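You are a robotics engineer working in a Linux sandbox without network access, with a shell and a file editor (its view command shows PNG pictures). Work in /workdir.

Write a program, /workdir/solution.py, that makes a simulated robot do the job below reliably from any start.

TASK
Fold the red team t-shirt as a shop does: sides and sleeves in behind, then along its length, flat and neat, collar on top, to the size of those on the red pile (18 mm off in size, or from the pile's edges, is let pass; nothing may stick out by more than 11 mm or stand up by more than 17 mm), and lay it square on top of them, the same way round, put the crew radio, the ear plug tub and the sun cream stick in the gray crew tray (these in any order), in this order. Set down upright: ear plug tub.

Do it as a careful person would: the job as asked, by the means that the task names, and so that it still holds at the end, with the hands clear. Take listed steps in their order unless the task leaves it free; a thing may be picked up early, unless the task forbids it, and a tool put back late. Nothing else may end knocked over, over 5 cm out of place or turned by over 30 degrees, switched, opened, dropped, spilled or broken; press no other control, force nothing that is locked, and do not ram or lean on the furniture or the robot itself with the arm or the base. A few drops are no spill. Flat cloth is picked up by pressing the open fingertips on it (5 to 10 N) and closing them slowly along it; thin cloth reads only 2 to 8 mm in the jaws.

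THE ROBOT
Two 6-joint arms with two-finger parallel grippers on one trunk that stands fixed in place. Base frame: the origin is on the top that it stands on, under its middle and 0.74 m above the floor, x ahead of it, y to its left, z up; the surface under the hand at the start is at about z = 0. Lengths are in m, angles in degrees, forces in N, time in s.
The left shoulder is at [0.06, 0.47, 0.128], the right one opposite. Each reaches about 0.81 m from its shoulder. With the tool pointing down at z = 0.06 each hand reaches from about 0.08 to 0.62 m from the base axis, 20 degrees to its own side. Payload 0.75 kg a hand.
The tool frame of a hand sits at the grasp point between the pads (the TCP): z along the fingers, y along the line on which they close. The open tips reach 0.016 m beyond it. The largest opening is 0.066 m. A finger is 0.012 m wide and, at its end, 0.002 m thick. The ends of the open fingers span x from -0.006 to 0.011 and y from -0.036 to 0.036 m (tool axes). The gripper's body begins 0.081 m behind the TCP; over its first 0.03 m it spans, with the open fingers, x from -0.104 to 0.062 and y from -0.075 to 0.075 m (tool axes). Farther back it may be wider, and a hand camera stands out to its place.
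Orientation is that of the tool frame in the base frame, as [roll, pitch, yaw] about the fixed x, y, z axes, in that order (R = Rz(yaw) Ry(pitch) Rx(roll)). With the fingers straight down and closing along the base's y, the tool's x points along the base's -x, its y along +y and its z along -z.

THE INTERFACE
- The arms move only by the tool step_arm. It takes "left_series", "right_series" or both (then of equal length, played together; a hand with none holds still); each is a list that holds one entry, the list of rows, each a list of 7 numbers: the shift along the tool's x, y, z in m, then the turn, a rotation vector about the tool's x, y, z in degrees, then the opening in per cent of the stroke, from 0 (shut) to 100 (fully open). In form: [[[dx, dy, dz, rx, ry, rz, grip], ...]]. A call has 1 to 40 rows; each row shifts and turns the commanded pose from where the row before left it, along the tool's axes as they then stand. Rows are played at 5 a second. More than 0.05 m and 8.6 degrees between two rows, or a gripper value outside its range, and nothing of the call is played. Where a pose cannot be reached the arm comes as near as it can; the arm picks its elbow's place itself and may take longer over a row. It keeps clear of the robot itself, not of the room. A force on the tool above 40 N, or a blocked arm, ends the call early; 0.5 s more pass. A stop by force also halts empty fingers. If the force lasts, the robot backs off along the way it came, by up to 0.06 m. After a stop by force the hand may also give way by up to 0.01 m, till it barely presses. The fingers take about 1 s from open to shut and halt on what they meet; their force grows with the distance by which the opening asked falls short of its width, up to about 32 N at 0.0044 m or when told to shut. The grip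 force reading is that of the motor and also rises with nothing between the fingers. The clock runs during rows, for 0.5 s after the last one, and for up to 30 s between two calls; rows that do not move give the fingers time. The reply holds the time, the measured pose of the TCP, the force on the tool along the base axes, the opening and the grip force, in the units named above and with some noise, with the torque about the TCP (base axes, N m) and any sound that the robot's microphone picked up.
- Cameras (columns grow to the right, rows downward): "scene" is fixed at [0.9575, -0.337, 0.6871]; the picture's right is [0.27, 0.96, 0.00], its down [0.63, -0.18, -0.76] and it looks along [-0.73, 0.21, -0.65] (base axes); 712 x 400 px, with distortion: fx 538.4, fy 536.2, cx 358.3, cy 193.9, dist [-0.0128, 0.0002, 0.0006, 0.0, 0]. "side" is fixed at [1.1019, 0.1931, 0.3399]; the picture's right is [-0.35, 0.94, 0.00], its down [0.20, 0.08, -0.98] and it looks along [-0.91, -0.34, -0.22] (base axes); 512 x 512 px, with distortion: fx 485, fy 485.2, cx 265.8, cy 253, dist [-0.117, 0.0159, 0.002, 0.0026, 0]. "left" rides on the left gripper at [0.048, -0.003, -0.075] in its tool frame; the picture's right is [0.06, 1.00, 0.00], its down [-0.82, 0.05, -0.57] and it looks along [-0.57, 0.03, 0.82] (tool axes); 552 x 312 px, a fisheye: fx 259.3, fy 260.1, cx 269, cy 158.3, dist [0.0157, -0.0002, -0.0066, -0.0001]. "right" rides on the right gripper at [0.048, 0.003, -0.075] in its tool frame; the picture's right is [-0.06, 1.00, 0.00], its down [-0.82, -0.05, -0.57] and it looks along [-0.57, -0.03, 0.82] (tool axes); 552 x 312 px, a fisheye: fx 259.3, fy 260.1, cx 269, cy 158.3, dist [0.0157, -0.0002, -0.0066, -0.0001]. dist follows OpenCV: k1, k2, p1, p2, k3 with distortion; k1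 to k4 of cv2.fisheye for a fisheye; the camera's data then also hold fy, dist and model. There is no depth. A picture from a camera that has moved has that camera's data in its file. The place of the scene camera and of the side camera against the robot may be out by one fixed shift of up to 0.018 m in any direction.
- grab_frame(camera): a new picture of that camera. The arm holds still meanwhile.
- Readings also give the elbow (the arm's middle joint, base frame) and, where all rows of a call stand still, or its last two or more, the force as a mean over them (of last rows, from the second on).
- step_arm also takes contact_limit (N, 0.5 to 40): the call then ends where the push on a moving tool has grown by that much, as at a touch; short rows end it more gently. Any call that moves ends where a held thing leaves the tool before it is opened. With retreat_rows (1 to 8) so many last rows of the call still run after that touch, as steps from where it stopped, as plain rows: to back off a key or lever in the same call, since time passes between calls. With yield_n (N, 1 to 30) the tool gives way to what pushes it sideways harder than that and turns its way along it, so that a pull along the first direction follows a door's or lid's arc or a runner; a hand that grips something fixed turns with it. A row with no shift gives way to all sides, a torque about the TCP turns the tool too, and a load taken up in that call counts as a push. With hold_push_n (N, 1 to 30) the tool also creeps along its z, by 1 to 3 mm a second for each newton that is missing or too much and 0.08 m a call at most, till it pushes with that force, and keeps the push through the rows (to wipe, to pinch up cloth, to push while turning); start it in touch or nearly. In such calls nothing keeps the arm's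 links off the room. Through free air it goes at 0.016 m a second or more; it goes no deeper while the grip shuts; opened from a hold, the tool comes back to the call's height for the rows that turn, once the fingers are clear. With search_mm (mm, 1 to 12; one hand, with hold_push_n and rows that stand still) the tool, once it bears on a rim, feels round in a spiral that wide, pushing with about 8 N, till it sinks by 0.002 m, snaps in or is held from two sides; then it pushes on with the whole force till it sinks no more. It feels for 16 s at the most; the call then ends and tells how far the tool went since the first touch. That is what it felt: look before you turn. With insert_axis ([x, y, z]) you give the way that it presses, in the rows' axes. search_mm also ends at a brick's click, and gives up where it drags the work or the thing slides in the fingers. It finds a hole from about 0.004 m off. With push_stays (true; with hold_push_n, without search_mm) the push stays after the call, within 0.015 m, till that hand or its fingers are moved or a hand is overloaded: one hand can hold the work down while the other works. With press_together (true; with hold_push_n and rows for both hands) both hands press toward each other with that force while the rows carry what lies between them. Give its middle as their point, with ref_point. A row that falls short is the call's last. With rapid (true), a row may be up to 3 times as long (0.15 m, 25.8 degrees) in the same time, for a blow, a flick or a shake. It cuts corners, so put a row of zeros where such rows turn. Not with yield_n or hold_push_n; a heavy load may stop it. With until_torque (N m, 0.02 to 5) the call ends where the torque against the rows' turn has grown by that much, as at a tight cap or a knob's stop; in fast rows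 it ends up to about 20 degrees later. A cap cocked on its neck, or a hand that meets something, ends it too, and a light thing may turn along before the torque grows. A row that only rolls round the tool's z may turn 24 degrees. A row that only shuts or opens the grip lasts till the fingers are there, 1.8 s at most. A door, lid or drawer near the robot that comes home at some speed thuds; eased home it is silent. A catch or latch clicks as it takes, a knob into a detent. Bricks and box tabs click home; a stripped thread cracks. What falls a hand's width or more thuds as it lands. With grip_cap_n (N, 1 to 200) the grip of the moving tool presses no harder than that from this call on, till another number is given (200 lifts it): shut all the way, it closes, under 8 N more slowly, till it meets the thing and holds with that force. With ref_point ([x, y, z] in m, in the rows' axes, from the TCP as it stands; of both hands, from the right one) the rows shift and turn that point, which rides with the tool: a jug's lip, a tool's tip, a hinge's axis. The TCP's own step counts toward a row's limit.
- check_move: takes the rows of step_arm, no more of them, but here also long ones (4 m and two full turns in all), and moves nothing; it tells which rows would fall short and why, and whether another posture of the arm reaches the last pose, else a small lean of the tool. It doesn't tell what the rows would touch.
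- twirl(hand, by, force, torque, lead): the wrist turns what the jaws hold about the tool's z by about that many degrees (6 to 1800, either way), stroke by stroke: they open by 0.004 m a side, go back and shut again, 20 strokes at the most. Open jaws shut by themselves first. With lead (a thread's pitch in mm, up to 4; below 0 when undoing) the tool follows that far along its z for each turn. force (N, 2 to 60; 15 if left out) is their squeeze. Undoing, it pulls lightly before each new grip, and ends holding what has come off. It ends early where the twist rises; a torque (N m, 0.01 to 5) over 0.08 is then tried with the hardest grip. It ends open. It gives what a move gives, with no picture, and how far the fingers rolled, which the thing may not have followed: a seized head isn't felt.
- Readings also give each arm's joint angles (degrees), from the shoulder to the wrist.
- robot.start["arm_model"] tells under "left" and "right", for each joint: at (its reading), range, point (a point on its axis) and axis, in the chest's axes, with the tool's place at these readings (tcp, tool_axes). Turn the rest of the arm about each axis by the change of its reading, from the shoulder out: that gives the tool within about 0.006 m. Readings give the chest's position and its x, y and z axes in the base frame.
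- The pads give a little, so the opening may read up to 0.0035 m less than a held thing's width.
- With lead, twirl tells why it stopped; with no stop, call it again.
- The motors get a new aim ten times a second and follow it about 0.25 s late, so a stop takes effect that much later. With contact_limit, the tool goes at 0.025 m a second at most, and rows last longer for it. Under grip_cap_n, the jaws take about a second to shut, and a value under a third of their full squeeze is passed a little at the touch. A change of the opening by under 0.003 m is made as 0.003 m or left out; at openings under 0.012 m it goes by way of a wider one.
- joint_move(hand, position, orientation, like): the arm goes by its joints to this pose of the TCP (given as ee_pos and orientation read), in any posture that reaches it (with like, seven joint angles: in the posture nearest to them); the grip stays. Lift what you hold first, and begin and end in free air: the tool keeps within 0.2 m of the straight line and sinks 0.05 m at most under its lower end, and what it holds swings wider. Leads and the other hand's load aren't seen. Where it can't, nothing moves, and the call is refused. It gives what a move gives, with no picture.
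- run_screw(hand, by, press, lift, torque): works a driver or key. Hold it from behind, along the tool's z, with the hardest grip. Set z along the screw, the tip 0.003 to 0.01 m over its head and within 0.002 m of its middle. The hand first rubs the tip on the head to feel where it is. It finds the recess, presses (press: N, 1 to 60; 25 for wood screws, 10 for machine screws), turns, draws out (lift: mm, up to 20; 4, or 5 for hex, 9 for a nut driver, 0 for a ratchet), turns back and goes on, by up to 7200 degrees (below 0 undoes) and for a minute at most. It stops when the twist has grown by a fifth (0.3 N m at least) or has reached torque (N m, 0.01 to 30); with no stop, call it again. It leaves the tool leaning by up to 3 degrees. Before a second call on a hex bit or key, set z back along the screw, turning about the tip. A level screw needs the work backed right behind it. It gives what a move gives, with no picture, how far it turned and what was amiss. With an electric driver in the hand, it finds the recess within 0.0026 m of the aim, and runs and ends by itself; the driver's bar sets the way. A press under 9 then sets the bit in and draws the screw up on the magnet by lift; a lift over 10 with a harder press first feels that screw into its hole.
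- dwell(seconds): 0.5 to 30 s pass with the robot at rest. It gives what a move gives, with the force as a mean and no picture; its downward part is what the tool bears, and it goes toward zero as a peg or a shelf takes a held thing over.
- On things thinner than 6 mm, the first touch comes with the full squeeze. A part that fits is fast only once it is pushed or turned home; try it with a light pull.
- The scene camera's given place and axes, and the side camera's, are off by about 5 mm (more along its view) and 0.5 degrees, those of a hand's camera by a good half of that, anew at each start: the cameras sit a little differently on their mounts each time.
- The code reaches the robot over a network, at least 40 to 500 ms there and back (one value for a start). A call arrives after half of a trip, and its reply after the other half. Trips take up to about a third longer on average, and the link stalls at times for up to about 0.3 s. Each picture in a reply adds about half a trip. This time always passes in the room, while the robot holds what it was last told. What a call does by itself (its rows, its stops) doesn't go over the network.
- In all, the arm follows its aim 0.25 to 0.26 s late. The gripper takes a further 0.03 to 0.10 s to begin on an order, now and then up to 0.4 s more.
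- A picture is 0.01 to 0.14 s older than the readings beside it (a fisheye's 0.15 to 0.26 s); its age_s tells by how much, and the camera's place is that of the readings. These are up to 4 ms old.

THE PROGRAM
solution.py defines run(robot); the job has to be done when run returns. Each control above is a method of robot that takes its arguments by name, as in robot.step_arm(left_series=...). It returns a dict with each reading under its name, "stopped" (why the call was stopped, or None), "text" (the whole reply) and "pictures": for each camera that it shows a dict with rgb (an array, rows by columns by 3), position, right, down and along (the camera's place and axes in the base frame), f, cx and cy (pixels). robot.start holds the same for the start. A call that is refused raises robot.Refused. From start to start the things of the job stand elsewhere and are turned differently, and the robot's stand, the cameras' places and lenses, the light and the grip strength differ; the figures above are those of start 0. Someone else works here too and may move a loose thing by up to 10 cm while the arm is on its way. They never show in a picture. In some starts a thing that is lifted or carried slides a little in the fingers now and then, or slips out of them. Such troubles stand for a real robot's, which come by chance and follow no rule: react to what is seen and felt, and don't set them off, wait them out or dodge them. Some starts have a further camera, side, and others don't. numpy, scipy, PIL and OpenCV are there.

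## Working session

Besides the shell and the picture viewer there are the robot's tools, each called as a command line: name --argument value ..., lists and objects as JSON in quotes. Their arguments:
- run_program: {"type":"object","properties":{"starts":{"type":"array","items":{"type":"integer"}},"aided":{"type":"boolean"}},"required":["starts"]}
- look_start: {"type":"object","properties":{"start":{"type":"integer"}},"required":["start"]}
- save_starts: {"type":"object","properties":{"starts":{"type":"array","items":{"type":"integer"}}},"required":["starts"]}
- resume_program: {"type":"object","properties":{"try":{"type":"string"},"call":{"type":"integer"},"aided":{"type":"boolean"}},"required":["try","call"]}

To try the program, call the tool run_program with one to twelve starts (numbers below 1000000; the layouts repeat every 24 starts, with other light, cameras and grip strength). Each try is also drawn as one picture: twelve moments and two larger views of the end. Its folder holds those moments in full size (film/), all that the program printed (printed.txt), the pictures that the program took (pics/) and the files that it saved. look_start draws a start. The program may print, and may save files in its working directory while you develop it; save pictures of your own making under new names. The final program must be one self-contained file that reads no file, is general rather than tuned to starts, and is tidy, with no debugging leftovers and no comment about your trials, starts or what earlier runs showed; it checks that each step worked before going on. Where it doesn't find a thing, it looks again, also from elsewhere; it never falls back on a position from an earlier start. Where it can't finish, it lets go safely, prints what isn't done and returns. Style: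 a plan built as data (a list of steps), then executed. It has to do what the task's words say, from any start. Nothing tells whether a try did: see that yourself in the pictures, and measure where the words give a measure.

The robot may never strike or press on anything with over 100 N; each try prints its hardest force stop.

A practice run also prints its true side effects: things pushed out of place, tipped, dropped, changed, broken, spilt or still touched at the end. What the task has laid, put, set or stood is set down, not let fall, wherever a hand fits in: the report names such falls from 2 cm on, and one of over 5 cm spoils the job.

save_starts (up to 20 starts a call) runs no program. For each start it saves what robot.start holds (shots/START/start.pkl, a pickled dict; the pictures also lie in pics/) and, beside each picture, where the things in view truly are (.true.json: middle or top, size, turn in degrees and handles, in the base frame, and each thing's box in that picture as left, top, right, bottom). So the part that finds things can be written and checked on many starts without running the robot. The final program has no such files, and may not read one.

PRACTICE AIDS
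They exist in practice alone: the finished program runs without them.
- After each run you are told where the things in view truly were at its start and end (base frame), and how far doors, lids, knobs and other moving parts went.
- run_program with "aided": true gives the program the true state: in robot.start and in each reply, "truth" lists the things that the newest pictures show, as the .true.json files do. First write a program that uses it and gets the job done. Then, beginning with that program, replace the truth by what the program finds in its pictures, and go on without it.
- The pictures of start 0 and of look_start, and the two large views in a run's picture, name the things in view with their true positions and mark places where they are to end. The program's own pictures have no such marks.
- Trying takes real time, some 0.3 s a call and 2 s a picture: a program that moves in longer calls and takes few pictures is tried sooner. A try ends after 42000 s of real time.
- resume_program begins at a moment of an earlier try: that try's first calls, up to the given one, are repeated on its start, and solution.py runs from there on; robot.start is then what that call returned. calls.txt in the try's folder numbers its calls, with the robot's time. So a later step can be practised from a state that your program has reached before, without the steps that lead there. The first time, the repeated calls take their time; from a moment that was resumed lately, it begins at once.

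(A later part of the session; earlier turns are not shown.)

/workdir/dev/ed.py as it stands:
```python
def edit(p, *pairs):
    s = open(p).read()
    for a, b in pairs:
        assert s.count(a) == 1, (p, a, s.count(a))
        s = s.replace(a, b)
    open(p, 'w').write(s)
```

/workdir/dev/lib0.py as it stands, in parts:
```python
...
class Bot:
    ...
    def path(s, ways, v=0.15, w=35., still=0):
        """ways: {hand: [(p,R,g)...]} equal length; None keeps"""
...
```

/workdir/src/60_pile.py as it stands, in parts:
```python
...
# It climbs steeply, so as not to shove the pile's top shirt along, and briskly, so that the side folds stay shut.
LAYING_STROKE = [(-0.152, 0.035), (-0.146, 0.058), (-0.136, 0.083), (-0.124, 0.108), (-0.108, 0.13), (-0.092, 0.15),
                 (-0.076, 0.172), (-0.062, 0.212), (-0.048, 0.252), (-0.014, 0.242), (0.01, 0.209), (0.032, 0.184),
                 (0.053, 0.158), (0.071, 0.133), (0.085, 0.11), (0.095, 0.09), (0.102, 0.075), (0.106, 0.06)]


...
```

```bash
cd /workdir && cat src/70_tray.py src/80_plan.py src/90_run.py; cat dev/runner.py dev/b.sh dev/x_sm.py
```

```text
# ---------------------------------------------------------------- the things for the tray

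# A way in which a thing can rest: the corners of its coloured body and of its white cap, if it has one.
# What is not round from above has its length along u. grip_z is that of the fingertips over its foot.
Shape = namedtuple("Shape", "solids round grip_z")
# The slot is its place in the tray, whose u points away from the robot.
Thing = namedtuple("Thing", "name colour width force slot shapes")
Place = namedtuple("Place", "frame shape")


def rounded_box(half_length, half_width, corner):
    return np.array([(u * (half_length - corner * a), v * (half_width - corner * b))
                     for u, v in ((1, 1), (1, -1), (-1, -1), (-1, 1)) for a, b in ((1, 0), (0, 1))[::u * v]])


def solid(corners, low, high):
    return np.array([(*corner[:2], z) for corner in corners for z in (low, high)])


def capped_cylinder(radius, cap_radius, cap_z, height, grip_z):
    """Its shapes, upright and lying."""
    circle = np.array([heading(angle) for angle in range(0, 360, 15)])
    solids = [solid(radius * circle, 0, cap_z), solid(cap_radius * circle, cap_z, height)]
    return [Shape(solids, True, grip_z), Shape([s[:, ::-1] + [-height / 2, 0, cap_radius] for s in solids], False, 0.005)]


STICK = Thing("sun cream stick", ORANGE, 0.035, 12, (-0.045, -0.048), capped_cylinder(0.017, 0.018, 0.054, 0.07, 0.022))
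TUB = Thing("ear plug tub", BLUE, 0.041, 12, (0.042, -0.044), capped_cylinder(0.0197, 0.021, 0.029, 0.045, 0.012))
RADIO = Thing("crew radio", YELLOW, 0.052, 25, (0, 0.032), [Shape([solid(rounded_box(0.045, 0.026, 0.006), 0.002, 0.027)], False, 0.005)])
THINGS = (STICK, TUB, RADIO)
TRAY_OUTLINE = prism(rounded_box(0.089, 0.089, 0.008), 0.026, 0.03)
TRAY_HEIGHT, TRAY_FLOOR, TRAY_INSIDE = 0.03, 0.004, 0.087
TRAY_LOOKS = [(0.26, -0.35, 0.28, 0, -10), (0.40, -0.30, 0.26, 0, 0), (0.30, -0.15, 0.28, 0, -10),
              (0.32, -0.50, 0.28, 0, -10), (0.44, -0.48, 0.24, 80, 0), (0.16, -0.30, 0.26, 0, -10)]


def solids_at(place):
    return [np.c_[place.frame.to_table(points[:, :2]), points[:, 2]] for points in place.shape.solids]


def top_of(place):
    return max(points[:, 2].max() for points in place.shape.solids)


def silhouette(view, place):
    """How much of each pixel a thing's coloured body would cover."""
    canvas = np.zeros(2 * np.array(view.rgb.shape[:2]), np.uint8)
    for points, shade in sorted(zip(solids_at(place), (255, 0)), key=lambda s: -np.linalg.norm(s[0].mean(0) - view.place()[0])):
        cv2.fillConvexPoly(canvas, cv2.convexHull(np.round(32 * view.pixels(points) + 8).astype(np.int32)), shade, shift=4)
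    return cv2.resize(canvas, view.rgb.shape[1::-1], interpolation=cv2.INTER_AREA) / np.float32(255)


def fit_silhouette(view, patch, shape, yaw):
    """The place at which the shape covers a patch of the picture best, and how well, 1 at best."""
    open_to_view = patch | (view.hsv[..., 2] > 0.2)

    def middle(image):
        return view.on_level(view.rays(ndimage.center_of_mass(image)[::-1]), shape.solids[0][:, 2].mean())[0]

    spot = target = middle(patch)
    for _ in range(3):
        drawn = silhouette(view, Place(Frame(*spot, yaw), shape))
        if drawn.any():
            spot = spot + 0.8 * (target - middle(drawn))

    def place(x):
        return Place(Frame(*(spot + x[:2] / 200), yaw + (0 if shape.round else 15 * x[2])), shape)

    def misfit(x):
        drawn = silhouette(view, place(x))
        return -drawn[patch].sum() / (patch.sum() + drawn[open_to_view].sum() - drawn[patch].sum())

    best = optimize.minimize(misfit, np.zeros(3), method="Nelder-Mead",
                             options={"initial_simplex": np.eye(4, 3), "xatol": 0.05, "fatol": 0.003})
    return place(best.x), -best.fun


def spot_thing(view, thing):
    """Where and how the thing rests in this view, or None."""
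    labels, count = ndimage.label(view.mask(thing.colour))
    patches = []
    for patch in (labels == label for label in range(1, count + 1)):
        points = view.on_level(view.rays(np.argwhere(patch)[:, ::-1]), 0.02)
        if len(points) > 50 and np.ptp(points, axis=0).max() < 0.15 and np.linalg.norm(points.mean(0) - [0.3, -0.3]) < 0.45:
            patches.append(patch)
    fits = []
    for shape in thing.shapes:
        yaws = [0] if shape.round else range(0, 180 * len(shape.solids), 60)
        fits += [fit_silhouette(view, patch, shape, yaw) for patch in patches for yaw in yaws]
        if any(match > 0.8 for _, match in fits):
            break
    return max((fit for fit in fits if fit[1] > 0.6), key=lambda fit: fit[1], default=[None])[0]


def spot_tray(view, before):
    """The tray's frame in this view, or None. A part of it is enough if that is where it was before."""
    rough, score = match_outline([view], GRAY, TRAY_OUTLINE, range(-45, 45, 5))
    fit = fit_place([view], GRAY, TRAY_OUTLINE, rough)
    if before and fit.seen > 0.35 and off_by(fit.values, before, 0.005, 0.005, 3) < 1:
        return before
    return fit.values if score > 0.3 and fit.seen > 0.52 else None


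def survey(job, sought):
    """Look from one place after another till the tray and the sought thing have been seen."""
    before, job.tray, job.places[sought.name] = job.tray, None, None
    for x, y, z, yaw, lean in TRAY_LOOKS:
        view, = look_from(job.rig, {"right": Pose(np.array([x, y, z]), tool_axes(yaw, lean), STROKE)})
        job.tray = job.tray or spot_tray(view, before)
        for thing in THINGS:
            job.places[thing.name] = spot_thing(view, thing) or job.places.get(thing.name)
        if job.tray and job.places[sought.name]:
            return job.places[sought.name]
    raise Failed(f"the {sought.name if job.tray else 'tray'} is not to be seen")


def in_tray(job, place):
    return np.abs(job.tray.to_own(np.vstack(solids_at(place)))).max() < TRAY_INSIDE


def obstacles(job, thing):
    """Points round the tray and round each of the other things, with their heights."""
    others = [job.places[other.name] for other in THINGS if other is not thing and job.places.get(other.name)]
    return [(points_along(placed(TRAY_OUTLINE, job.tray)[:, :2]), TRAY_HEIGHT)] + [
        (points_along(cv2.convexHull(np.vstack(solids_at(place))[:, :2].astype(np.float32))[:, 0], 30), top_of(place) + TRAY_FLOOR)
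        for place in others]


def gap(points, others):
    return np.linalg.norm(points[:, None, :2] - others[:, :2], axis=-1).min()


def hand_yaw(job, thing, place):
    """The yaw at which the open fingers have most room round the thing, and the hand reaches it well."""
    arm, frame = job.rig.arms["right"], place.frame
    if not place.shape.round:
        return (frame.yaw + 70) % 180 - 70

    def merit(yaw):
        fingers = Frame(frame.x, frame.y, yaw).to_table([(0, 0.036), (0, -0.036), (0, 0.052), (0, -0.052)])
        room = min(0.022, *(gap(fingers, points) for points, _ in obstacles(job, thing)))
        return room - arm.lean_to_reach(frame.at(0, 0, 0.04), yaw) / 3000 - abs(yaw - 15) / 3e4
    return max(range(-60, 91, 10), key=merit)


def holds(rig, thing):
    return -0.007 < rig.width("right") - thing.width < 0.005


def take(job, thing):
    """Grip the thing, once a last look from close by has it where it was.

    Gives the hand's pose as it would be with the thing on the bare table, or None.
    """
    rig, arm, place = job.rig, job.rig.arms["right"], job.places[thing.name]
    for _ in range(4):
        yaw = hand_yaw(job, thing, place)
        lean = arm.lean_to_reach(place.frame.at(0, 0, 0.04), yaw)
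        above = Pose(place.frame.at(0, 0, max(top_of(place) + 0.03, 0.09)) - 0.035 * heading(yaw), tool_axes(yaw, lean), STROKE)
        rig.move({"right": [above._replace(tip=above.tip + 0.03 * UP)]}, speed=TRAVEL)
        expected, place = place, spot_thing(*look_from(rig, {"right": above}), thing)
        if not place:
            return None
        job.places[thing.name] = place
        if np.linalg.norm(place.frame.at(0, 0) - expected.frame.at(0, 0)) < 0.015 and place.shape is expected.shape:
            break
    yaw = yaw if place.shape.round else hand_yaw(job, thing, place)
    floor = TRAY_FLOOR if in_tray(job, place) else 0
    axes = tool_axes(yaw, lean)
    grip = Pose(place.frame.at(0, 0, floor + place.shape.grip_z) + (0.002 + 0.012 * np.tan(np.radians(lean))) * heading(yaw), axes, STROKE)
    rig.move({"right": [grip._replace(tip=grip.tip + (top_of(place) + 0.015 - place.shape.grip_z) * UP), grip]}, speed=0.07, rest=1)
    rig.run({"right": [grip._replace(opening=0)] * 3}, grip_cap_n=thing.force)
    return grip._replace(tip=grip.tip - floor * UP, opening=0) if holds(rig, thing) else None


def set_down(job, thing, grip):
    """Carry the thing just high enough to its slot, and set it on the tray's floor."""
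    rig, place = job.rig, job.places[thing.name]
    slot = job.tray.shifted(*thing.slot)
    rotation = turn(UP * (hand_yaw(job, thing, place._replace(frame=slot)) - np.degrees(np.arctan2(-grip.axes[0, 1], grip.axes[1, 1]))))
    goal = Pose(slot.at(0, 0, TRAY_FLOOR) + rotation @ (grip.tip - place.frame.at(0, 0)), rotation @ grip.axes, 0)
    way = np.linspace(place.frame.at(0, 0), slot.at(0, 0), 20)
    lift = 0.016 + max([TRAY_HEIGHT] + [height for points, height in obstacles(job, thing) if gap(way, points) < thing.width / 2 + 0.014])
    rig.move({"right": [grip._replace(tip=grip.tip + lift * UP)]}, speed=0.08)
    rig.move({"right": [goal._replace(tip=goal.tip + (lift - TRAY_FLOOR) * UP)]}, speed=0.12, rest=1)
    if holds(rig, thing):
        rig.move({"right": [goal._replace(tip=goal.tip - 0.002 * UP)]}, speed=0.05, rest=2)


def raise_hand(rig, hand):
    """Open the fingers just enough and go straight up."""
    arm = rig.arms[hand]
    rig.move({hand: [Pose(None, None, max(arm.pose.opening, min(rig.width(hand) + 0.018, STROKE)))]}, rest=2)
    rig.move({hand: [Pose(np.array([*arm.pose.tip[:2], max(arm.pose.tip[2], 0.12)]))]}, speed=0.12)


def put_in_tray(job, thing):
    rig = job.rig
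    for _ in range(6):
        if in_tray(job, survey(job, thing)):
            return
        try:
            grip = take(job, thing)
            if grip:
                set_down(job, thing, grip)
            raise_hand(rig, "right")
        except Failed as trouble:
            print(f"{thing.name}: {trouble}; trying again")
            raise_hand(rig, "right")
            rig.jump("right", rig.arms["right"].rest_pose)
    raise Failed(f"the {thing.name} does not stay in the fingers or in the tray")


def check_tray(job):
    for thing in THINGS:
        put_in_tray(job, thing)


# ---------------------------------------------------------------- the plan

@dataclass
class Job:
    """The robot and what has been seen of the things."""
    rig: Rig
    shirt: Shirt = None
    pile: Frame = None
    pile_home: Frame = None
    push_lift: float = 0.0          # of the fingertips, after they have caught on the table
    tray: Frame = None
    places: dict = field(default_factory=dict)


Step = namedtuple("Step", "name what action arguments needs")

PLAN = [
    Step("shirt", "find the open shirt", find_open_shirt, (), None),
    Step("pile", "find the pile", note_pile, (), "shirt"),
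    Step("right", "fold the right side and sleeve in behind", fold_side, (-1,), "pile"),
    Step("left", "fold the left side and sleeve in behind", fold_side, (1,), "right"),
    Step("length", "fold the shirt along its length", fold_length, (), "left"),
    Step("fetch", "bring the pile within reach of both hands", fetch_pile, (), "length"),
    Step("lay", "lay the shirt square on the pile", lay_on_pile, (), "fetch"),
    Step("return", "push the pile back to its place", return_pile, (), "length"),
    Step("stick", "put the sun cream stick in the tray", put_in_tray, (STICK,), "shirt"),
    Step("tub", "stand the ear plug tub in the tray", put_in_tray, (TUB,), "shirt"),
    Step("radio", "put the crew radio in the tray", put_in_tray, (RADIO,), "shirt"),
    Step("tray", "see that all three are in the tray", check_tray, (), "shirt"),
]


def let_go(rig):
    """Lower what the hands hold, open them and bring them clear."""
    for hand, arm in rig.arms.items():
        try:
            if arm.pose.opening == 0 and rig.width(hand) >= CLOTH_IN_JAWS:
                rig.play(rig.route({hand: [Pose(arm.pose.tip * [1, 1, 0] + 0.01 * UP)]}, speed=0.05), contact_limit=12)
            raise_hand(rig, hand)
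            rig.jump(hand, arm.rest_pose)
        except (Failed, rig.robot.Refused) as trouble:
            print(f"The {hand} hand could not be brought clear: {trouble}")


def perform(job, step, tries=3):
    try:
        step.action(job, *step.arguments)
    except Moved:
        if tries == 1:
            raise
        perform(job, step, tries - 1)


def run(robot):
    job, done = Job(Rig(robot)), {None}
    for step in PLAN:
        if step.needs not in done:
            print(f"Not done: {step.what}")
            continue
        try:
            perform(job, step)
            done.add(step.name)
        except (Failed, robot.Refused) as trouble:
            print(f"Not done: {step.what} ({trouble})")
            let_go(job.rig)

# ======================= dev runner =======================
import pickle, json, time, sys
from numpy import array
np.set_printoptions(linewidth=200, suppress=True, precision=4)
T0 = time.time(); VIEWS = []; CK = None; ONLY = None; STOP = None; SNAP = True; VERBOSE = True; SIDES = ('length', 'lay')
LOG = open('log.txt', 'w')
def P(*a):
    print(*a, file=LOG, flush=True)
    if str(a[0]).startswith(('Not done', '== end', '   STOP', '   REFUSED')): print(*a, flush=True)
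def mm(x): return np.round(np.asarray(x, float) * 1e3).astype(int).tolist()
def fr(f): return f'({f.x*1e3:.0f},{f.y*1e3:.0f},{f.yaw:.1f})' if f else 'None'
def sh(s): return f'{fr(s.frame)} len {s.length*1e3:.0f} skew {s.skew*1e3:.0f} ' + ' '.join(f'{k}:{mm(v)}' for k, v in s.edges.items())
class Counted:
    def __init__(s, robot, n=0): s._r = robot; s.n = n; s.start = robot.start; s.Refused = robot.Refused; s.truth = robot.start.get('truth'); s.merged = {}
    def __getattr__(s, name):
        f = getattr(s._r, name)
        def g(*a, **k):
            s.n += 1
            try: r = f(*a, **k)
            except s._r.Refused as e: P('   REFUSED', name, e); raise
            if r.get('truth'):
                s.truth = r['truth']
                if r.get('pictures'): s.merged.update({(t['name'], 'folded' in t['name'] and t['centre'][2] > 0.02): t for t in r['truth'] if 'centre' in t})
            if r.get('stopped') or 'out of reach' in r['text']: P('   STOP', s.n, name, r.get('stopped'), '|', r['text'][:300].replace('\n', ' '))
            if r.get('sound') or r.get('heard'): P('   SOUND', s.n, r.get('sound') or r.get('heard'))
            return r
        return g
def say(rig, tag, hands=HANDS):
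    L = rig.reply
    P(f"   {tag} #{rig.robot.n} t={L['time_s']:.1f} " + ' | '.join(f"{h[0]} {mm(rig.where(h).tip)} e{mm(rig.where(h).tip-rig.arms[h].pose.tip)} F{np.round(L[h+'_ft_force']).astype(int).tolist()} w{L[h+'_width']*1e3:.1f}" for h in hands))
def _wrap():
    g = globals()
    pp0 = g['push_pile']
    def pp(job, face, push, longest):
        P(f'   PUSH way {face.way} len {min(longest, push.length)*1e3:.0f}/{push.length*1e3:.0f} bend {push.first:.1f} {push.last:.1f} slant {push.slant:.1f} from {fr(job.pile)}'); pp0(job, face, push, longest); P('      -> pile', fr(job.pile))
    g['push_pile'] = pp
    look0, play0, fs0, fp0, st0, mo0 = Rig.look, Rig.play, g['fit_shirt'], g['fit_place'], g['spot_thing'], g['match_outline']
    def look(rig, camera):
        v = look0(rig, camera); p, A = v.place(); c = dict(v.picture); c['position'] = p; c['right'], c['down'], c['along'] = A.T; c['name'] = camera; c['truth'] = rig.robot.truth; c['call'] = rig.robot.n
        VIEWS.append(c); return v
    def play(rig, rows, **o):
        r = play0(rig, rows, **o)
        if VERBOSE and min(p[-1].tip[2] for p in rows.values()) < 0.075 or any(rig.arms[h].pose.opening == 0 for h in rows): say(rig, sys._getframe(3).f_code.co_name[:10] if sys._getframe(2).f_code.co_name == 'move' else sys._getframe(1).f_code.co_name[:10], list(rows))
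        return r
    def fs(views, guess):
        f = fs0(views, guess); P(f'   shirt guess {sh(guess)}\n   shirt fit   {sh(f.values)} misfit {f.misfit:.1f} seen {f.seen:.2f} [view {len(VIEWS)-1}]'); return f
    def fp(views, colour, outline, guess):
        f = fp0(views, colour, outline, guess); P(f"   {'pile' if colour is RED else 'tray'} guess {fr(guess)} fit {fr(f.values)} misfit {f.misfit:.1f} seen {f.seen:.2f} [view {len(VIEWS)-1}]"); return f
    def st(view, thing):
        r = st0(view, thing); P(f"   spot {thing.name} {fr(r.frame) + ('' if r.shape is thing.shapes[0] else ' LYING') if r else None} [view {len(VIEWS)-1}]"); return r
    def mo(*a, **k):
        r = mo0(*a, **k); P(f'   match {fr(r[0])} {r[1]:.2f}'); return r
    Rig.look, Rig.play, g['fit_shirt'], g['fit_place'], g['spot_thing'], g['match_outline'] = look, play, fs, fp, st, mo
def snap(rig, cams=('scene', 'side')):
    for c in cams:
        if c in rig.robot.start['pictures'] or c == 'scene':
            try: rig.look(c)
            except rig.robot.Refused: pass
def save(job, name, done):
    rig = job.rig
    with np.printoptions(precision=17, suppress=False):
        d = dict(call=rig.robot.n, done=sorted(x for x in done if x), scene=rig.scene_errors.tolist(), job={k: repr(getattr(job, k)) for k in ('shirt', 'pile', 'pile_home')})
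    for h, a in rig.arms.items():
        d[h] = dict(errors=a.errors.tolist(), aim=[x.tolist() for x in a.aim], pose=[a.pose.tip.tolist(), a.pose.axes.tolist(), float(a.pose.opening)], trend=a.trend.tolist())
    json.dump(d, open(f'ck_{name}.json', 'w'))
def load(job, d):
    rig = job.rig; rig.scene_errors = np.array(d['scene'])
    for h, a in rig.arms.items():
        e = d[h]; a.errors = np.array(e['errors']); a.aim = tuple(np.array(x) for x in e['aim']); a.pose = Pose(np.array(e['pose'][0]), np.array(e['pose'][1]), e['pose'][2]); a.trend = np.array(e['trend']); a.aim_guessed = False
    for k, v in d['job'].items(): setattr(job, k, eval(v))
def truths(rig):
    for t in rig.robot.merged.values():
        if t['name'] == 'red team t-shirt': P('   TRUE shirt corners', [mm(p) for p in t['corners']], 'own', [mm(p) for p in t['own_corners']], 'neck', mm(t['neck']), 'top', t['top_z'])
        elif any(k in t['name'] for k in ('folded', 'pile', 'tray', 'radio', 'tub', 'stick')) and 'centre' in t: P('   TRUE', t['name'], mm(t['centre']), t.get('yaw'), t.get('tilt', ''))
def run(robot):
    _wrap()
    job, done = Job(Rig(Counted(robot, CK['call'] if CK else 0))), {None}
    if CK: load(job, CK); done |= set(CK['done'])
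    for step in PLAN:
        if step.name in done or (ONLY and step.name not in ONLY): continue
        if step.needs not in done and not ONLY: P('Not done:', step.what); continue
        P(f"== {step.name} t={job.rig.reply['time_s']:.0f} real={time.time()-T0:.0f} call={job.rig.robot.n}"); VIEWS.clear(); ok = True
        try:
            perform(job, step); done.add(step.name)
        except (Failed, robot.Refused) as trouble:
            P(f'Not done: {step.what} ({trouble})'); ok = False; snap(job.rig); let_go(job.rig)
        finally:
            if step.name in SIDES and job.shirt: sides(job)
            if SNAP and step.name not in ('shirt', 'pile', 'stick', 'tub', 'radio'): snap(job.rig); truths(job.rig)
            pickle.dump(VIEWS, open(step.name + '.pkl', 'wb')); save(job, step.name, done)
        if step.name == 'shirt' and ok: P('   open shirt', sh(job.shirt))
        if step.name == STOP or (not ok and STOP): break
    P(f"== end t={job.rig.reply['time_s']:.0f} real={time.time()-T0:.0f} call={job.rig.robot.n}")
def sides(job, near=True):
    """low views of the shirt from both sides and from the collar end"""
    rig, s = job.rig, job.shirt; f = s.frame; z = s.level + 0.035
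    mid = min(s.length, 0.3) / 2
    try:
        look_from(rig, {h: Pose(f.at(mid, a.side * 0.22, z + 0.12), tool_axes(f.yaw - 90 * a.side, 0), STROKE) for h, a in rig.arms.items()})
        look_from(rig, {h: Pose(f.at(mid, a.side * 0.19, z + 0.03), tool_axes(f.yaw - 90 * a.side, 25), STROKE) for h, a in rig.arms.items()})
        rig.move({h: [Pose(f.at(mid, a.side * 0.22, z + 0.14))] for h, a in rig.arms.items()}, speed=TRAVEL)
        rig.park()
        if s.level:
            look_from(rig, {'left': Pose(f.at(-0.10, 0, z + 0.1), tool_axes(f.yaw, 0), STROKE)})
            look_from(rig, {'left': Pose(f.at(-0.09, 0, z + 0.03), tool_axes(f.yaw, 22), STROKE)})
            rig.move({'left': [Pose(f.at(-0.09, 0, z + 0.15))]}, speed=TRAVEL); rig.park(['left'])
    except Failed as e: P('   sides failed', e)
#!/bin/bash
# b.sh 'settings' [checkpoint.json] [extra.py]
cd /workdir
cat src/[0-9]*.py dev/runner.py > solution.py
if [ -n "$2" ]; then echo "CK = json.loads(r'''$(cat $2)''')" >> solution.py; python3 -c "import json;print('resume at call',json.load(open('$2'))['call'])"; fi
echo "$1" >> solution.py
if [ -n "$3" ]; then cat $3 >> solution.py; fi
python3 -m py_compile solution.py; date
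def smooth_x(job):
    rig, f = job.rig, job.shirt.frame
    def both(v, z): return {h: Pose(f.at(0.068, a.side * v, z), tool_axes(f.yaw - 90 * a.side, 38), 0.06) for h, a in rig.arms.items()}
    snap(rig); truths(rig)
    for z in ZS:
        rig.move(in_turn([both(0.06, 0.13), both(0.06, z + 0.01)]), speed=TRAVEL)
        rig.move(in_turn([both(0.06, z), both(0.135, z)]), speed=0.08)
        rig.move(in_turn([both(0.17, 0.13)]), speed=TRAVEL)
        P('  at', z); snap(rig); truths(rig)
PLAN[7] = PLAN[7]._replace(action=smooth_x)
```

```bash
cd /workdir && cp -r src src_old6 && cat dev/sp.py dev/sl.py dev/rg.py && python3 - <<'E'
import sys; sys.path.insert(0,'dev')
from ed import edit
edit('src/60_pile.py',
('''LAYING_STROKE = [(-0.152, 0.035), (-0.146, 0.058), (-0.136, 0.083), (-0.124, 0.108), (-0.108, 0.13), (-0.092, 0.15),
                 (-0.076, 0.172), (-0.062, 0.212), (-0.048, 0.252), (-0.014, 0.242), (0.01, 0.209), (0.032, 0.184),
                 (0.053, 0.158), (0.071, 0.133), (0.085, 0.11), (0.095, 0.09), (0.102, 0.075), (0.106, 0.06)]
''','''LAYING_STROKE = [(-0.152, 0.035), (-0.147, 0.059), (-0.139, 0.085), (-0.13, 0.112), (-0.121, 0.142), (-0.111, 0.175),
                 (-0.101, 0.218), (-0.09, 0.262), (-0.063, 0.255), (-0.03, 0.231), (0.002, 0.204), (0.029, 0.182),
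                 (0.051, 0.157), (0.069, 0.132), (0.082, 0.109), (0.092, 0.089), (0.099, 0.074), (0.103, 0.06)]
'''))
E
grep -n "LAYING_STROKE" -A3 src/60_pile.py | head
```

```text
import sys,glob,re,json,subprocess,numpy as np
sys.path.insert(0,'/workdir/dev')
from sl import parse,own,I
rows=[]
for a in sys.argv[1:]:
  for d in sorted(glob.glob(f'runs/{a}*')):
    L=open(d+'/log.txt').read(); o=parse(d)
    if 'lay' not in o or 'N' not in o['lay']: print(d,'-'); continue
    k=re.search(r'VARIANT (\d+)',L); f,l=o['fetch'],o['lay']; up0=f['up']; s=''
    for m in re.finditer(r'   SPLIT (\[.*\]) (\[\(.*\)\])',L):
        S=eval(m[1]); (H,N),=eval(m[2]); up=max(S,key=lambda c:c[2]); H=np.array(H,float)
        s+=f" split: slide {I(own(up0,np.array(up,float))[0])} hem {I(own(up0,H)[:,0])} z{I(H[:,2])} neck {I(own(up0,np.array(N,float))[0])} z{N[2]} |"
    C=own(l['up'],l['C']); near=C[np.argsort(C[:,0])[:2]]; far=C[np.argsort(C[:,0])[2:]]
    rows.append(f"V{k[1] if k else '-'} {d[5:].replace('_start','/')} f-t {I(own(up0,f['fit'][0])[0])} gap {I(-122-own(up0,f['C'])[:,0].max())} |{s} slide {I(own(up0,l['up'][0])[0])} hem {I(own(l['up'],l['O'][:2])[:,0])} z{I(l['O'][:2,2])} neck {I(own(l['up'],l['N']))} far {I(far[:,0])} v {I(np.sort(near[:,1]))} {I(np.sort(far[:,1]))} w {I(np.ptp(near[:,1]))} top {l['top']}".replace(', ',','))
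print('\n'.join(sorted(rows)))
import re,glob,json,sys,numpy as np
def parse(d):
    step=None; o={}
    for l in open(d+'/log.txt'):
        if l.startswith('== '): step=l.split()[1]; o[step]={}
        if not step: continue
        s=o[step]
        m=re.match(r'   TRUE shirt corners (.*) own (.*) neck (.*) top (.*)',l)
        if m: s['C'],s['O'],s['N'],s['top']=[np.array(json.loads(x),float) for x in m.groups()]
        m=re.match(r'   TRUE folded.*(\[.*\]) (\S+)',l)
        if m: c=json.loads(m[1]); s['up' if c[2]>20 else 'lo']=(np.array(c[:2],float),float(m[2])-90)
        m=re.match(r'   work_cloth.* l (\[.*?\]) .* w(\S+) \| r (\[.*?\]) .* w(\S+)',l)
        if m: s.setdefault('H',[]).append((np.array(json.loads(m[1]),float),np.array(json.loads(m[3]),float),float(m[2]),float(m[4])))
        m=re.match(r'      -> pile \((.*)\)',l)
        if m: v=[float(x) for x in m[1].split(',')]; s['fit']=(np.array(v[:2]),v[2])
    return o
def own(fr,p):
    a=np.radians(fr[1]); return (np.asarray(p)[...,:2]-fr[0])@np.array([[np.cos(a),-np.sin(a)],[np.sin(a),np.cos(a)]])
I=lambda x: np.round(x).astype(int).tolist()
if __name__=='__main__':
  for a in sys.argv[1:]:
    for d in sorted(glob.glob(f'runs/{a}*')):
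        o=parse(d)
        try: f,l=o['fetch'],o['lay']; l['N']; l['H']
        except KeyError: print(d,'-'); continue
        e=o['return'] if 'up' in o.get('return',{}) else l
        up0=f['up']; H=l['H']; h1=(H[-1][0]+H[-1][1])/2; h0=(H[-2][0]+H[-2][1])/2
        n0=own(up0,l['N']); out=f"{d[5:].replace('_start','/')} fit-true {I(own(up0,f['fit'][0]))} gap {I(-122-own(up0,f['C'])[:,0].max())} hand0-neck {I(h0[0]-f['N'][0])} hem0 {I(own(up0,f['O'][:2])[:,0]-own(up0,f['N'])[0])} | hand {I(own(up0,h1)[0])} neck {I(n0)} hem {I(own(up0,l['O'][:2])[:,0])} z{I(l['O'][:2,2])} w{H[-1][2]}/{H[-1][3]}"
        if 'up' in e:
            n1=own(e['up'],e['N']); C=own(e['up'],e['C']); far=np.sort(C[:,0])[2:]
            out+=f" | slide {I(n0[0]-n1[0])}"+(f" shear {I(own(e['lo'],e['up'][0]))}" if 'lo' in e else '')+f" neck {I(n1)} far {I(far)} v {I([C[:,1].min(),C[:,1].max()])} top {e['top']}"
        print(out.replace(', ',','))
import sys,glob,re,numpy as np
sys.path.insert(0,'/workdir/dev')
from sl import parse,own,I
X=[]
for a in sys.argv[1:]:
  for d in sorted(glob.glob(f'runs/{a}*')):
    o=parse(d); L=open(d+'/log.txt').read()
    if 'lay' not in o or 'N' not in o['lay'] or 'H' not in o['lay']: continue
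    f,l=o['fetch'],o['lay']; k=re.search(r'VARIANT (\d+)',L)
    m=re.findall(r'shirt fit   \((.*?)\)',L[L.index('== lay'):])[0]; sx,sy,syaw=[float(x) for x in m.split(',')]
    S=(np.array([sx,sy]),syaw); Pf=f['fit']
    def ed(fr,s):
        C=own(fr,s['C']); n=C[np.argsort(C[:,0])[:2]]; N=own(fr,s['N']); return N[1]-n[:,1].min(), n[:,1].max()-N[1]
    r0,l0=ed(S,f); r1,l1=ed(Pf,l)
    aside=own(S,Pf[0])[1]; dy=Pf[1]-syaw
    X.append([aside,dy,r0,l0,r1-r0,l1-l0,l['top']*1e3,l['H'][-1][2],l['H'][-1][3],f['top']*1e3])
    print(d[5:].replace('_start','/'),'V'+(k[1] if k else '-'),f'aside {aside:5.1f} dyaw {dy:5.1f} R {r0:.0f}{r1-r0:+.0f} L {l0:.0f}{l1-l0:+.0f} top {f["top"]}->{l["top"]} w {l["H"][-1][2]}/{l["H"][-1][3]}')
X=np.array(X); np.set_printoptions(precision=2,suppress=True,linewidth=200)
print('aside dyaw r0 l0 dR dL top wl wr top0'); print(X.mean(0)); print(X.std(0)); print(np.corrcoef(X.T)[4:7])
169:LAYING_STROKE = [(-0.152, 0.035), (-0.147, 0.059), (-0.139, 0.085), (-0.13, 0.112), (-0.121, 0.142), (-0.111, 0.175),
170-                 (-0.101, 0.218), (-0.09, 0.262), (-0.063, 0.255), (-0.03, 0.231), (0.002, 0.204), (0.029, 0.182),
171-                 (0.051, 0.157), (0.069, 0.132), (0.082, 0.109), (0.092, 0.089), (0.099, 0.074), (0.103, 0.06)]
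172-
--
179:    carry(rig, [across(rig, shirt, pile, along, z, 0.002) for along, z in LAYING_STROKE], speed=0.245, turn_speed=42)
180-    leave_fold(rig, heading(pile.yaw))
181-    views = []
182-    for hand in HANDS:
```

```bash
cd /workdir && python3 dev/sp.py 071 072; python3 dev/rg.py 071 072; grep -h "shirt fit" runs/072*/log.txt | head -30
```

```text
V0 071/168 f-t 1 gap 30 | split: slide 0 hem [-76,-88] z[48,48] neck -93 z43 | slide 0 hem [-75,-87] z[49,49] neck [-92,-6] far [129,150] v [-118,108] [-95,99] w 226 top 0.071
V0 071/171 f-t 5 gap 21 | split: slide 32 hem [-83,-87] z[56,48] neck -87 z49 | slide 32 hem [-113,-120] z[56,49] neck [-118,-2] far [101,106] v [-118,117] [-98,97] w 235 top 0.075
V0 071/174 f-t 0 gap 17 | split: slide 0 hem [-103,-103] z[51,51] neck -96 z49 | slide 0 hem [-102,-101] z[51,51] neck [-97,-13] far [129,130] v [-112,96] [-106,87] w 208 top 0.074
V0 071/177 f-t 4 gap 24 | split: slide 0 hem [-92,-82] z[51,47] neck -91 z46 | slide 0 hem [-90,-81] z[51,49] neck [-90,3] far [131,137] v [-94,123] [-106,96] w 217 top 0.076
V0 072/180 f-t -2 gap 17 | slide 0 hem [-112,-101] z[52,51] neck [-100,-20] far [121,127] v [-99,117] [-104,93] w 216 top 0.089
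V0 072/182 f-t 4 gap 42 | slide 0 hem [-115,-91] z[49,57] neck [-107,-8] far [119,130] v [-111,109] [-93,86] w 220 top 0.076
V0 072/184 f-t -2 gap 28 | slide 0 hem [-117,-114] z[51,52] neck [-109,-13] far [119,122] v [-109,99] [-98,86] w 208 top 0.073
V0 072/186 f-t 2 gap 22 | slide 0 hem [-105,-115] z[51,51] neck [-111,6] far [116,125] v [-103,108] [-102,85] w 211 top 0.071
V0 072/188 f-t 4 gap 21 | slide 0 hem [-114,-109] z[51,52] neck [-99,-2] far [113,122] v [-102,107] [-104,93] w 209 top 0.074
V0 072/190 f-t 0 gap 51 | slide 16 hem [-118,-124] z[49,50] neck [-115,-4] far [106,113] v [-101,112] [-96,92] w 213 top 0.076
V1 071/169 f-t 2 gap 38 | split: slide 0 hem [-123,-131] z[47,43] neck -121 z46 | slide 0 hem [-98,-104] z[51,52] neck [-96,-9] far [125,125] v [-111,107] [-107,101] w 218 top 0.075
V1 071/172 f-t -2 gap 18 | split: slide 0 hem [-117,-120] z[52,49] neck -120 z55 | slide 0 hem [-103,-107] z[53,51] neck [-104,-23] far [118,122] v [-119,118] [-106,90] w 236 top 0.076
V1 071/175 f-t 4 gap 14 | split: slide 0 hem [-130,-134] z[39,41] neck -132 z38 | slide 0 hem [-106,-108] z[51,52] neck [-105,-4] far [124,130] v [-116,107] [-99,89] w 223 top 0.073
V1 071/178 f-t 6 gap 25 | split: slide 0 hem [-119,-96] z[52,48] neck -124 z43 | slide 0 hem [-103,-90] z[49,48] neck [-107,-14] far [129,132] v [-117,94] [-97,91] w 211 top 0.072
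V1 072/181 f-t 7 gap 37 | slide 0 hem [-117,-110] z[52,56] neck [-106,-16] far [116,117] v [-103,109] [-111,99] w 212 top 0.082
V1 072/183 f-t 8 gap 31 | slide 0 hem [-123,-107] z[51,51] neck [-113,6] far [115,126] v [-113,132] [-104,88] w 245 top 0.075
V1 072/185 f-t 4 gap 10 | slide 0 hem [-119,-115] z[51,52] neck [-113,1] far [118,120] v [-110,107] [-99,98] w 217 top 0.068
V1 072/187 f-t 8 gap 37 | slide 1 hem [-115,-111] z[51,52] neck [-102,-7] far [122,124] v [-110,114] [-99,100] w 224 top 0.073
V1 072/189 f-t 2 gap 12 | slide 2 hem [-117,-108] z[56,46] neck [-120,-20] far [116,117] v [-122,107] [-106,96] w 229 top 0.077
V1 072/191 f-t -2 gap 29 | slide 0 hem [-126,-114] z[51,52] neck [-106,13] far [100,123] v [-91,119] [-98,97] w 209 top 0.071
V2 071/170 f-t 4 gap 18 | split: slide 0 hem [-115,-113] z[49,50] neck -110 z50 | slide 0 hem [-110,-110] z[51,52] neck [-104,-5] far [120,125] v [-100,94] [-95,90] w 194 top 0.071
V2 071/173 f-t -1 gap 10 | split: slide 0 hem [-121,-111] z[54,50] neck -114 z53 | slide 0 hem [-112,-106] z[55,51] neck [-103,-24] far [117,130] v [-108,96] [-93,95] w 204 top 0.075
V2 071/176 f-t -7 gap 19 | split: slide 0 hem [-128,-123] z[47,50] neck -119 z49 | slide 0 hem [-117,-111] z[52,52] neck [-108,-8] far [117,126] v [-106,117] [-108,89] w 223 top 0.07
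V2 071/179 f-t 5 gap 22 | split: slide 7 hem [-126,-123] z[37,43] neck -121 z42 | slide 7 hem [-116,-114] z[50,51] neck [-107,-24] far [114,127] v [-106,104] [-94,94] w 210 top 0.075
071/168 V0 aside   0.8 dyaw   0.0 R 102+10 L 99+15 top 0.045->0.071 w 6.2/6.4
071/169 V1 aside   3.5 dyaw   1.4 R 98+4 L 111+5 top 0.038->0.075 w 5.5/6.6
071/170 V2 aside  -1.7 dyaw  -1.3 R 101-6 L 88+11 top 0.043->0.071 w 5.4/6.4
071/171 V0 aside   0.2 dyaw   1.9 R 110+6 L 92+27 top 0.045->0.075 w 5.6/5.6
071/172 V1 aside   2.4 dyaw   0.1 R 99-4 L 108+33 top 0.041->0.076 w 5.8/5.4
071/173 V2 aside   4.1 dyaw  -0.5 R 93-8 L 112+8 top 0.043->0.075 w 6.5/6.4
071/174 V0 aside   3.3 dyaw  -2.0 R 92+7 L 111-2 top 0.042->0.074 w 6.5/6.7
071/175 V1 aside   6.1 dyaw  -0.3 R 98+13 L 103+8 top 0.044->0.073 w 4.8/5.3
071/176 V2 aside   2.1 dyaw   0.1 R 101-2 L 99+26 top 0.04->0.07 w 4.2/4.4
071/177 V0 aside   3.4 dyaw   1.2 R 109-12 L 97+24 top 0.04->0.076 w 6.5/5.8
071/178 V1 aside  -0.2 dyaw  -1.5 R 93+10 L 106+2 top 0.044->0.072 w 6.8/4.8
071/179 V2 aside   2.9 dyaw   1.1 R 94-12 L 106+22 top 0.042->0.075 w 6.3/6.0
072/180 V0 aside   2.1 dyaw  -1.1 R 100-20 L 104+32 top 0.041->0.089 w 6.1/4.3
072/181 V1 aside  -0.1 dyaw   0.4 R 99-12 L 112+13 top 0.04->0.082 w 5.8/6.7
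072/182 V0 aside   5.1 dyaw   2.7 R 92+11 L 91+26 top 0.044->0.076 w 5.2/4.1
072/183 V1 aside  -2.6 dyaw   1.5 R 96+23 L 101+26 top 0.044->0.075 w 4.8/3.8
072/184 V0 aside  -4.3 dyaw  -0.7 R 94+2 L 99+13 top 0.043->0.073 w 4.3/4.6
072/185 V1 aside  -3.0 dyaw  -2.3 R 103+8 L 103+3 top 0.039->0.068 w 6.2/6.3
072/186 V0 aside  -2.3 dyaw   0.7 R 113-4 L 82+20 top 0.042->0.071 w 5.0/6.5
072/187 V1 aside  -0.4 dyaw   2.0 R 112-9 L 101+20 top 0.044->0.073 w 3.8/5.6
072/188 V0 aside  -0.6 dyaw   1.3 R 100+1 L 97+11 top 0.045->0.074 w 6.0/5.2
072/189 V1 aside  -1.4 dyaw  -2.6 R 98+4 L 99+28 top 0.049->0.077 w 4.0/4.3
072/190 V0 aside   5.7 dyaw   1.5 R 98-1 L 98+18 top 0.041->0.076 w 6.9/6.9
072/191 V1 aside  -0.6 dyaw   0.0 R 100+5 L 102+3 top 0.04->0.071 w 5.3/3.4
aside dyaw r0 l0 dR dL top wl wr top0
[  1.02   0.15  99.73 100.97   0.49  16.29  74.5    5.56   5.48  42.46]
[ 2.82  1.41  6.02  7.52  9.83 10.05  4.12  0.88  1.03  2.4 ]
[[-0.13 -0.01 -0.27 -0.09  1.   -0.28 -0.49 -0.16 -0.27  0.32]
 [ 0.06  0.37  0.28 -0.34 -0.28  1.    0.45 -0.3  -0.34  0.22]
 [ 0.27  0.08 -0.14  0.29 -0.49  0.45  1.    0.17 -0.1  -0.03]]
   shirt fit   (74,-13,0.2) len 505 skew -4 -1:[94, 93, 97] misfit 1.1 seen 0.83 [view 4]
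   shirt fit   (82,47,-0.4) len 492 skew -3 -1:[102, 100, 103] 1:[104, 97, 105] misfit 1.2 seen 0.96 [view 4]
   shirt fit   (92,46,-1.4) len 246 skew 2 -1:[99, 109, 96] 1:[98, 110, 95] misfit 1.5 seen 1.00 [view 4]
   shirt fit   (92,46,-1.5) len 245 skew 2 -1:[99, 109, 95] 1:[98, 110, 95] misfit 1.8 seen 0.90 [view 1]
   shirt fit   (92,46,-1.3) len 246 skew 3 -1:[99, 109, 95] 1:[98, 110, 95] misfit 2.0 seen 0.82 [view 6]
   shirt fit   (344,41,-1.5) len 248 skew 3 -1:[111, 104, 102] 1:[106, 113, 97] misfit 2.0 seen 0.73 [view 8]
   shirt fit   (333,168,0.9) len 248 skew 1 -1:[116, 107, 96] 1:[115, 109, 95] misfit 1.0 seen 0.72 [view 0]
   shirt fit   (335,185,0.1) len 249 skew 2 -1:[115, 107, 96] 1:[114, 108, 96] misfit 0.8 seen 0.78 [view 1]
   shirt fit   (334,213,-0.1) len 249 skew 1 -1:[113, 107, 95] 1:[113, 107, 95] misfit 0.8 seen 0.78 [view 2]
   shirt fit   (311,401,1.5) len 247 skew 1 -1:[112, 103, 95] 1:[111, 106, 93] misfit 0.8 seen 0.81 [view 3]
   shirt fit   (301,474,-1.5) len 247 skew -3 -1:[101, 105, 94] 1:[103, 103, 95] misfit 0.9 seen 0.83 [view 4]
   shirt fit   (274,471,-0.0) len 248 skew 1 -1:[113, 101, 95] 1:[110, 106, 93] misfit 0.8 seen 0.84 [view 5]
   shirt fit   (274,460,-0.3) len 248 skew 1 -1:[113, 101, 95] 1:[111, 106, 93] misfit 0.8 seen 0.86 [view 6]
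   shirt fit   (75,51,-0.1) len 502 skew -0  misfit 0.5 seen 0.71 [view 1]
   shirt fit   (72,-14,-0.1) len 505 skew -4 -1:[96, 89, 95] misfit 0.7 seen 0.86 [view 6]
   shirt fit   (81,43,-0.2) len 493 skew -4 -1:[105, 103, 103] 1:[106, 101, 104] misfit 1.2 seen 0.95 [view 4]
   shirt fit   (94,45,-0.7) len 240 skew -1 -1:[106, 108, 98] 1:[110, 101, 102] misfit 1.1 seen 1.00 [view 4]
   shirt fit   (94,45,-0.7) len 240 skew -1 -1:[107, 108, 98] 1:[110, 101, 102] misfit 1.0 seen 1.00 [view 1]
   shirt fit   (362,38,-0.5) len 244 skew -3 -1:[106, 105, 89] 1:[110, 97, 93] misfit 1.6 seen 0.92 [view 6]
   shirt fit   (352,132,6.3) len 244 skew 2 -1:[115, 106, 95] 1:[112, 110, 93] misfit 0.6 seen 0.75 [view 0]
   shirt fit   (355,142,9.8) len 240 skew 1 -1:[115, 106, 95] 1:[112, 111, 93] misfit 0.6 seen 0.77 [view 1]
   shirt fit   (342,191,3.9) len 245 skew 2 -1:[114, 105, 96] 1:[113, 106, 95] misfit 0.6 seen 0.78 [view 2]
   shirt fit   (337,267,1.1) len 244 skew 3 -1:[115, 98, 99] 1:[112, 105, 96] misfit 0.5 seen 0.84 [view 3]
   shirt fit   (343,433,-2.0) len 244 skew -1 -1:[111, 99, 98] 1:[109, 103, 96] misfit 0.8 seen 0.80 [view 4]
   shirt fit   (81,-56,-0.2) len 502 skew -2 -1:[97, 94, 95] misfit 0.8 seen 0.81 [view 4]
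   shirt fit   (89,24,-0.4) len 492 skew -3 -1:[93, 95, 99] 1:[96, 90, 102] misfit 1.5 seen 0.96 [view 4]
   shirt fit   (98,24,-1.0) len 246 skew 2 -1:[95, 95, 91] 1:[92, 101, 88] misfit 1.0 seen 0.97 [view 4]
   shirt fit   (98,23,-1.0) len 246 skew 2 -1:[95, 95, 91] 1:[92, 101, 88] misfit 1.0 seen 0.97 [view 1]
   shirt fit   (373,18,1.7) len 251 skew 2 -1:[113, 104, 86] 1:[108, 114, 81] misfit 1.6 seen 0.85 [view 6]
   shirt fit   (358,113,5.4) len 252 skew 3 -1:[109, 105, 87] 1:[107, 109, 85] misfit 0.9 seen 0.75 [view 0]
```

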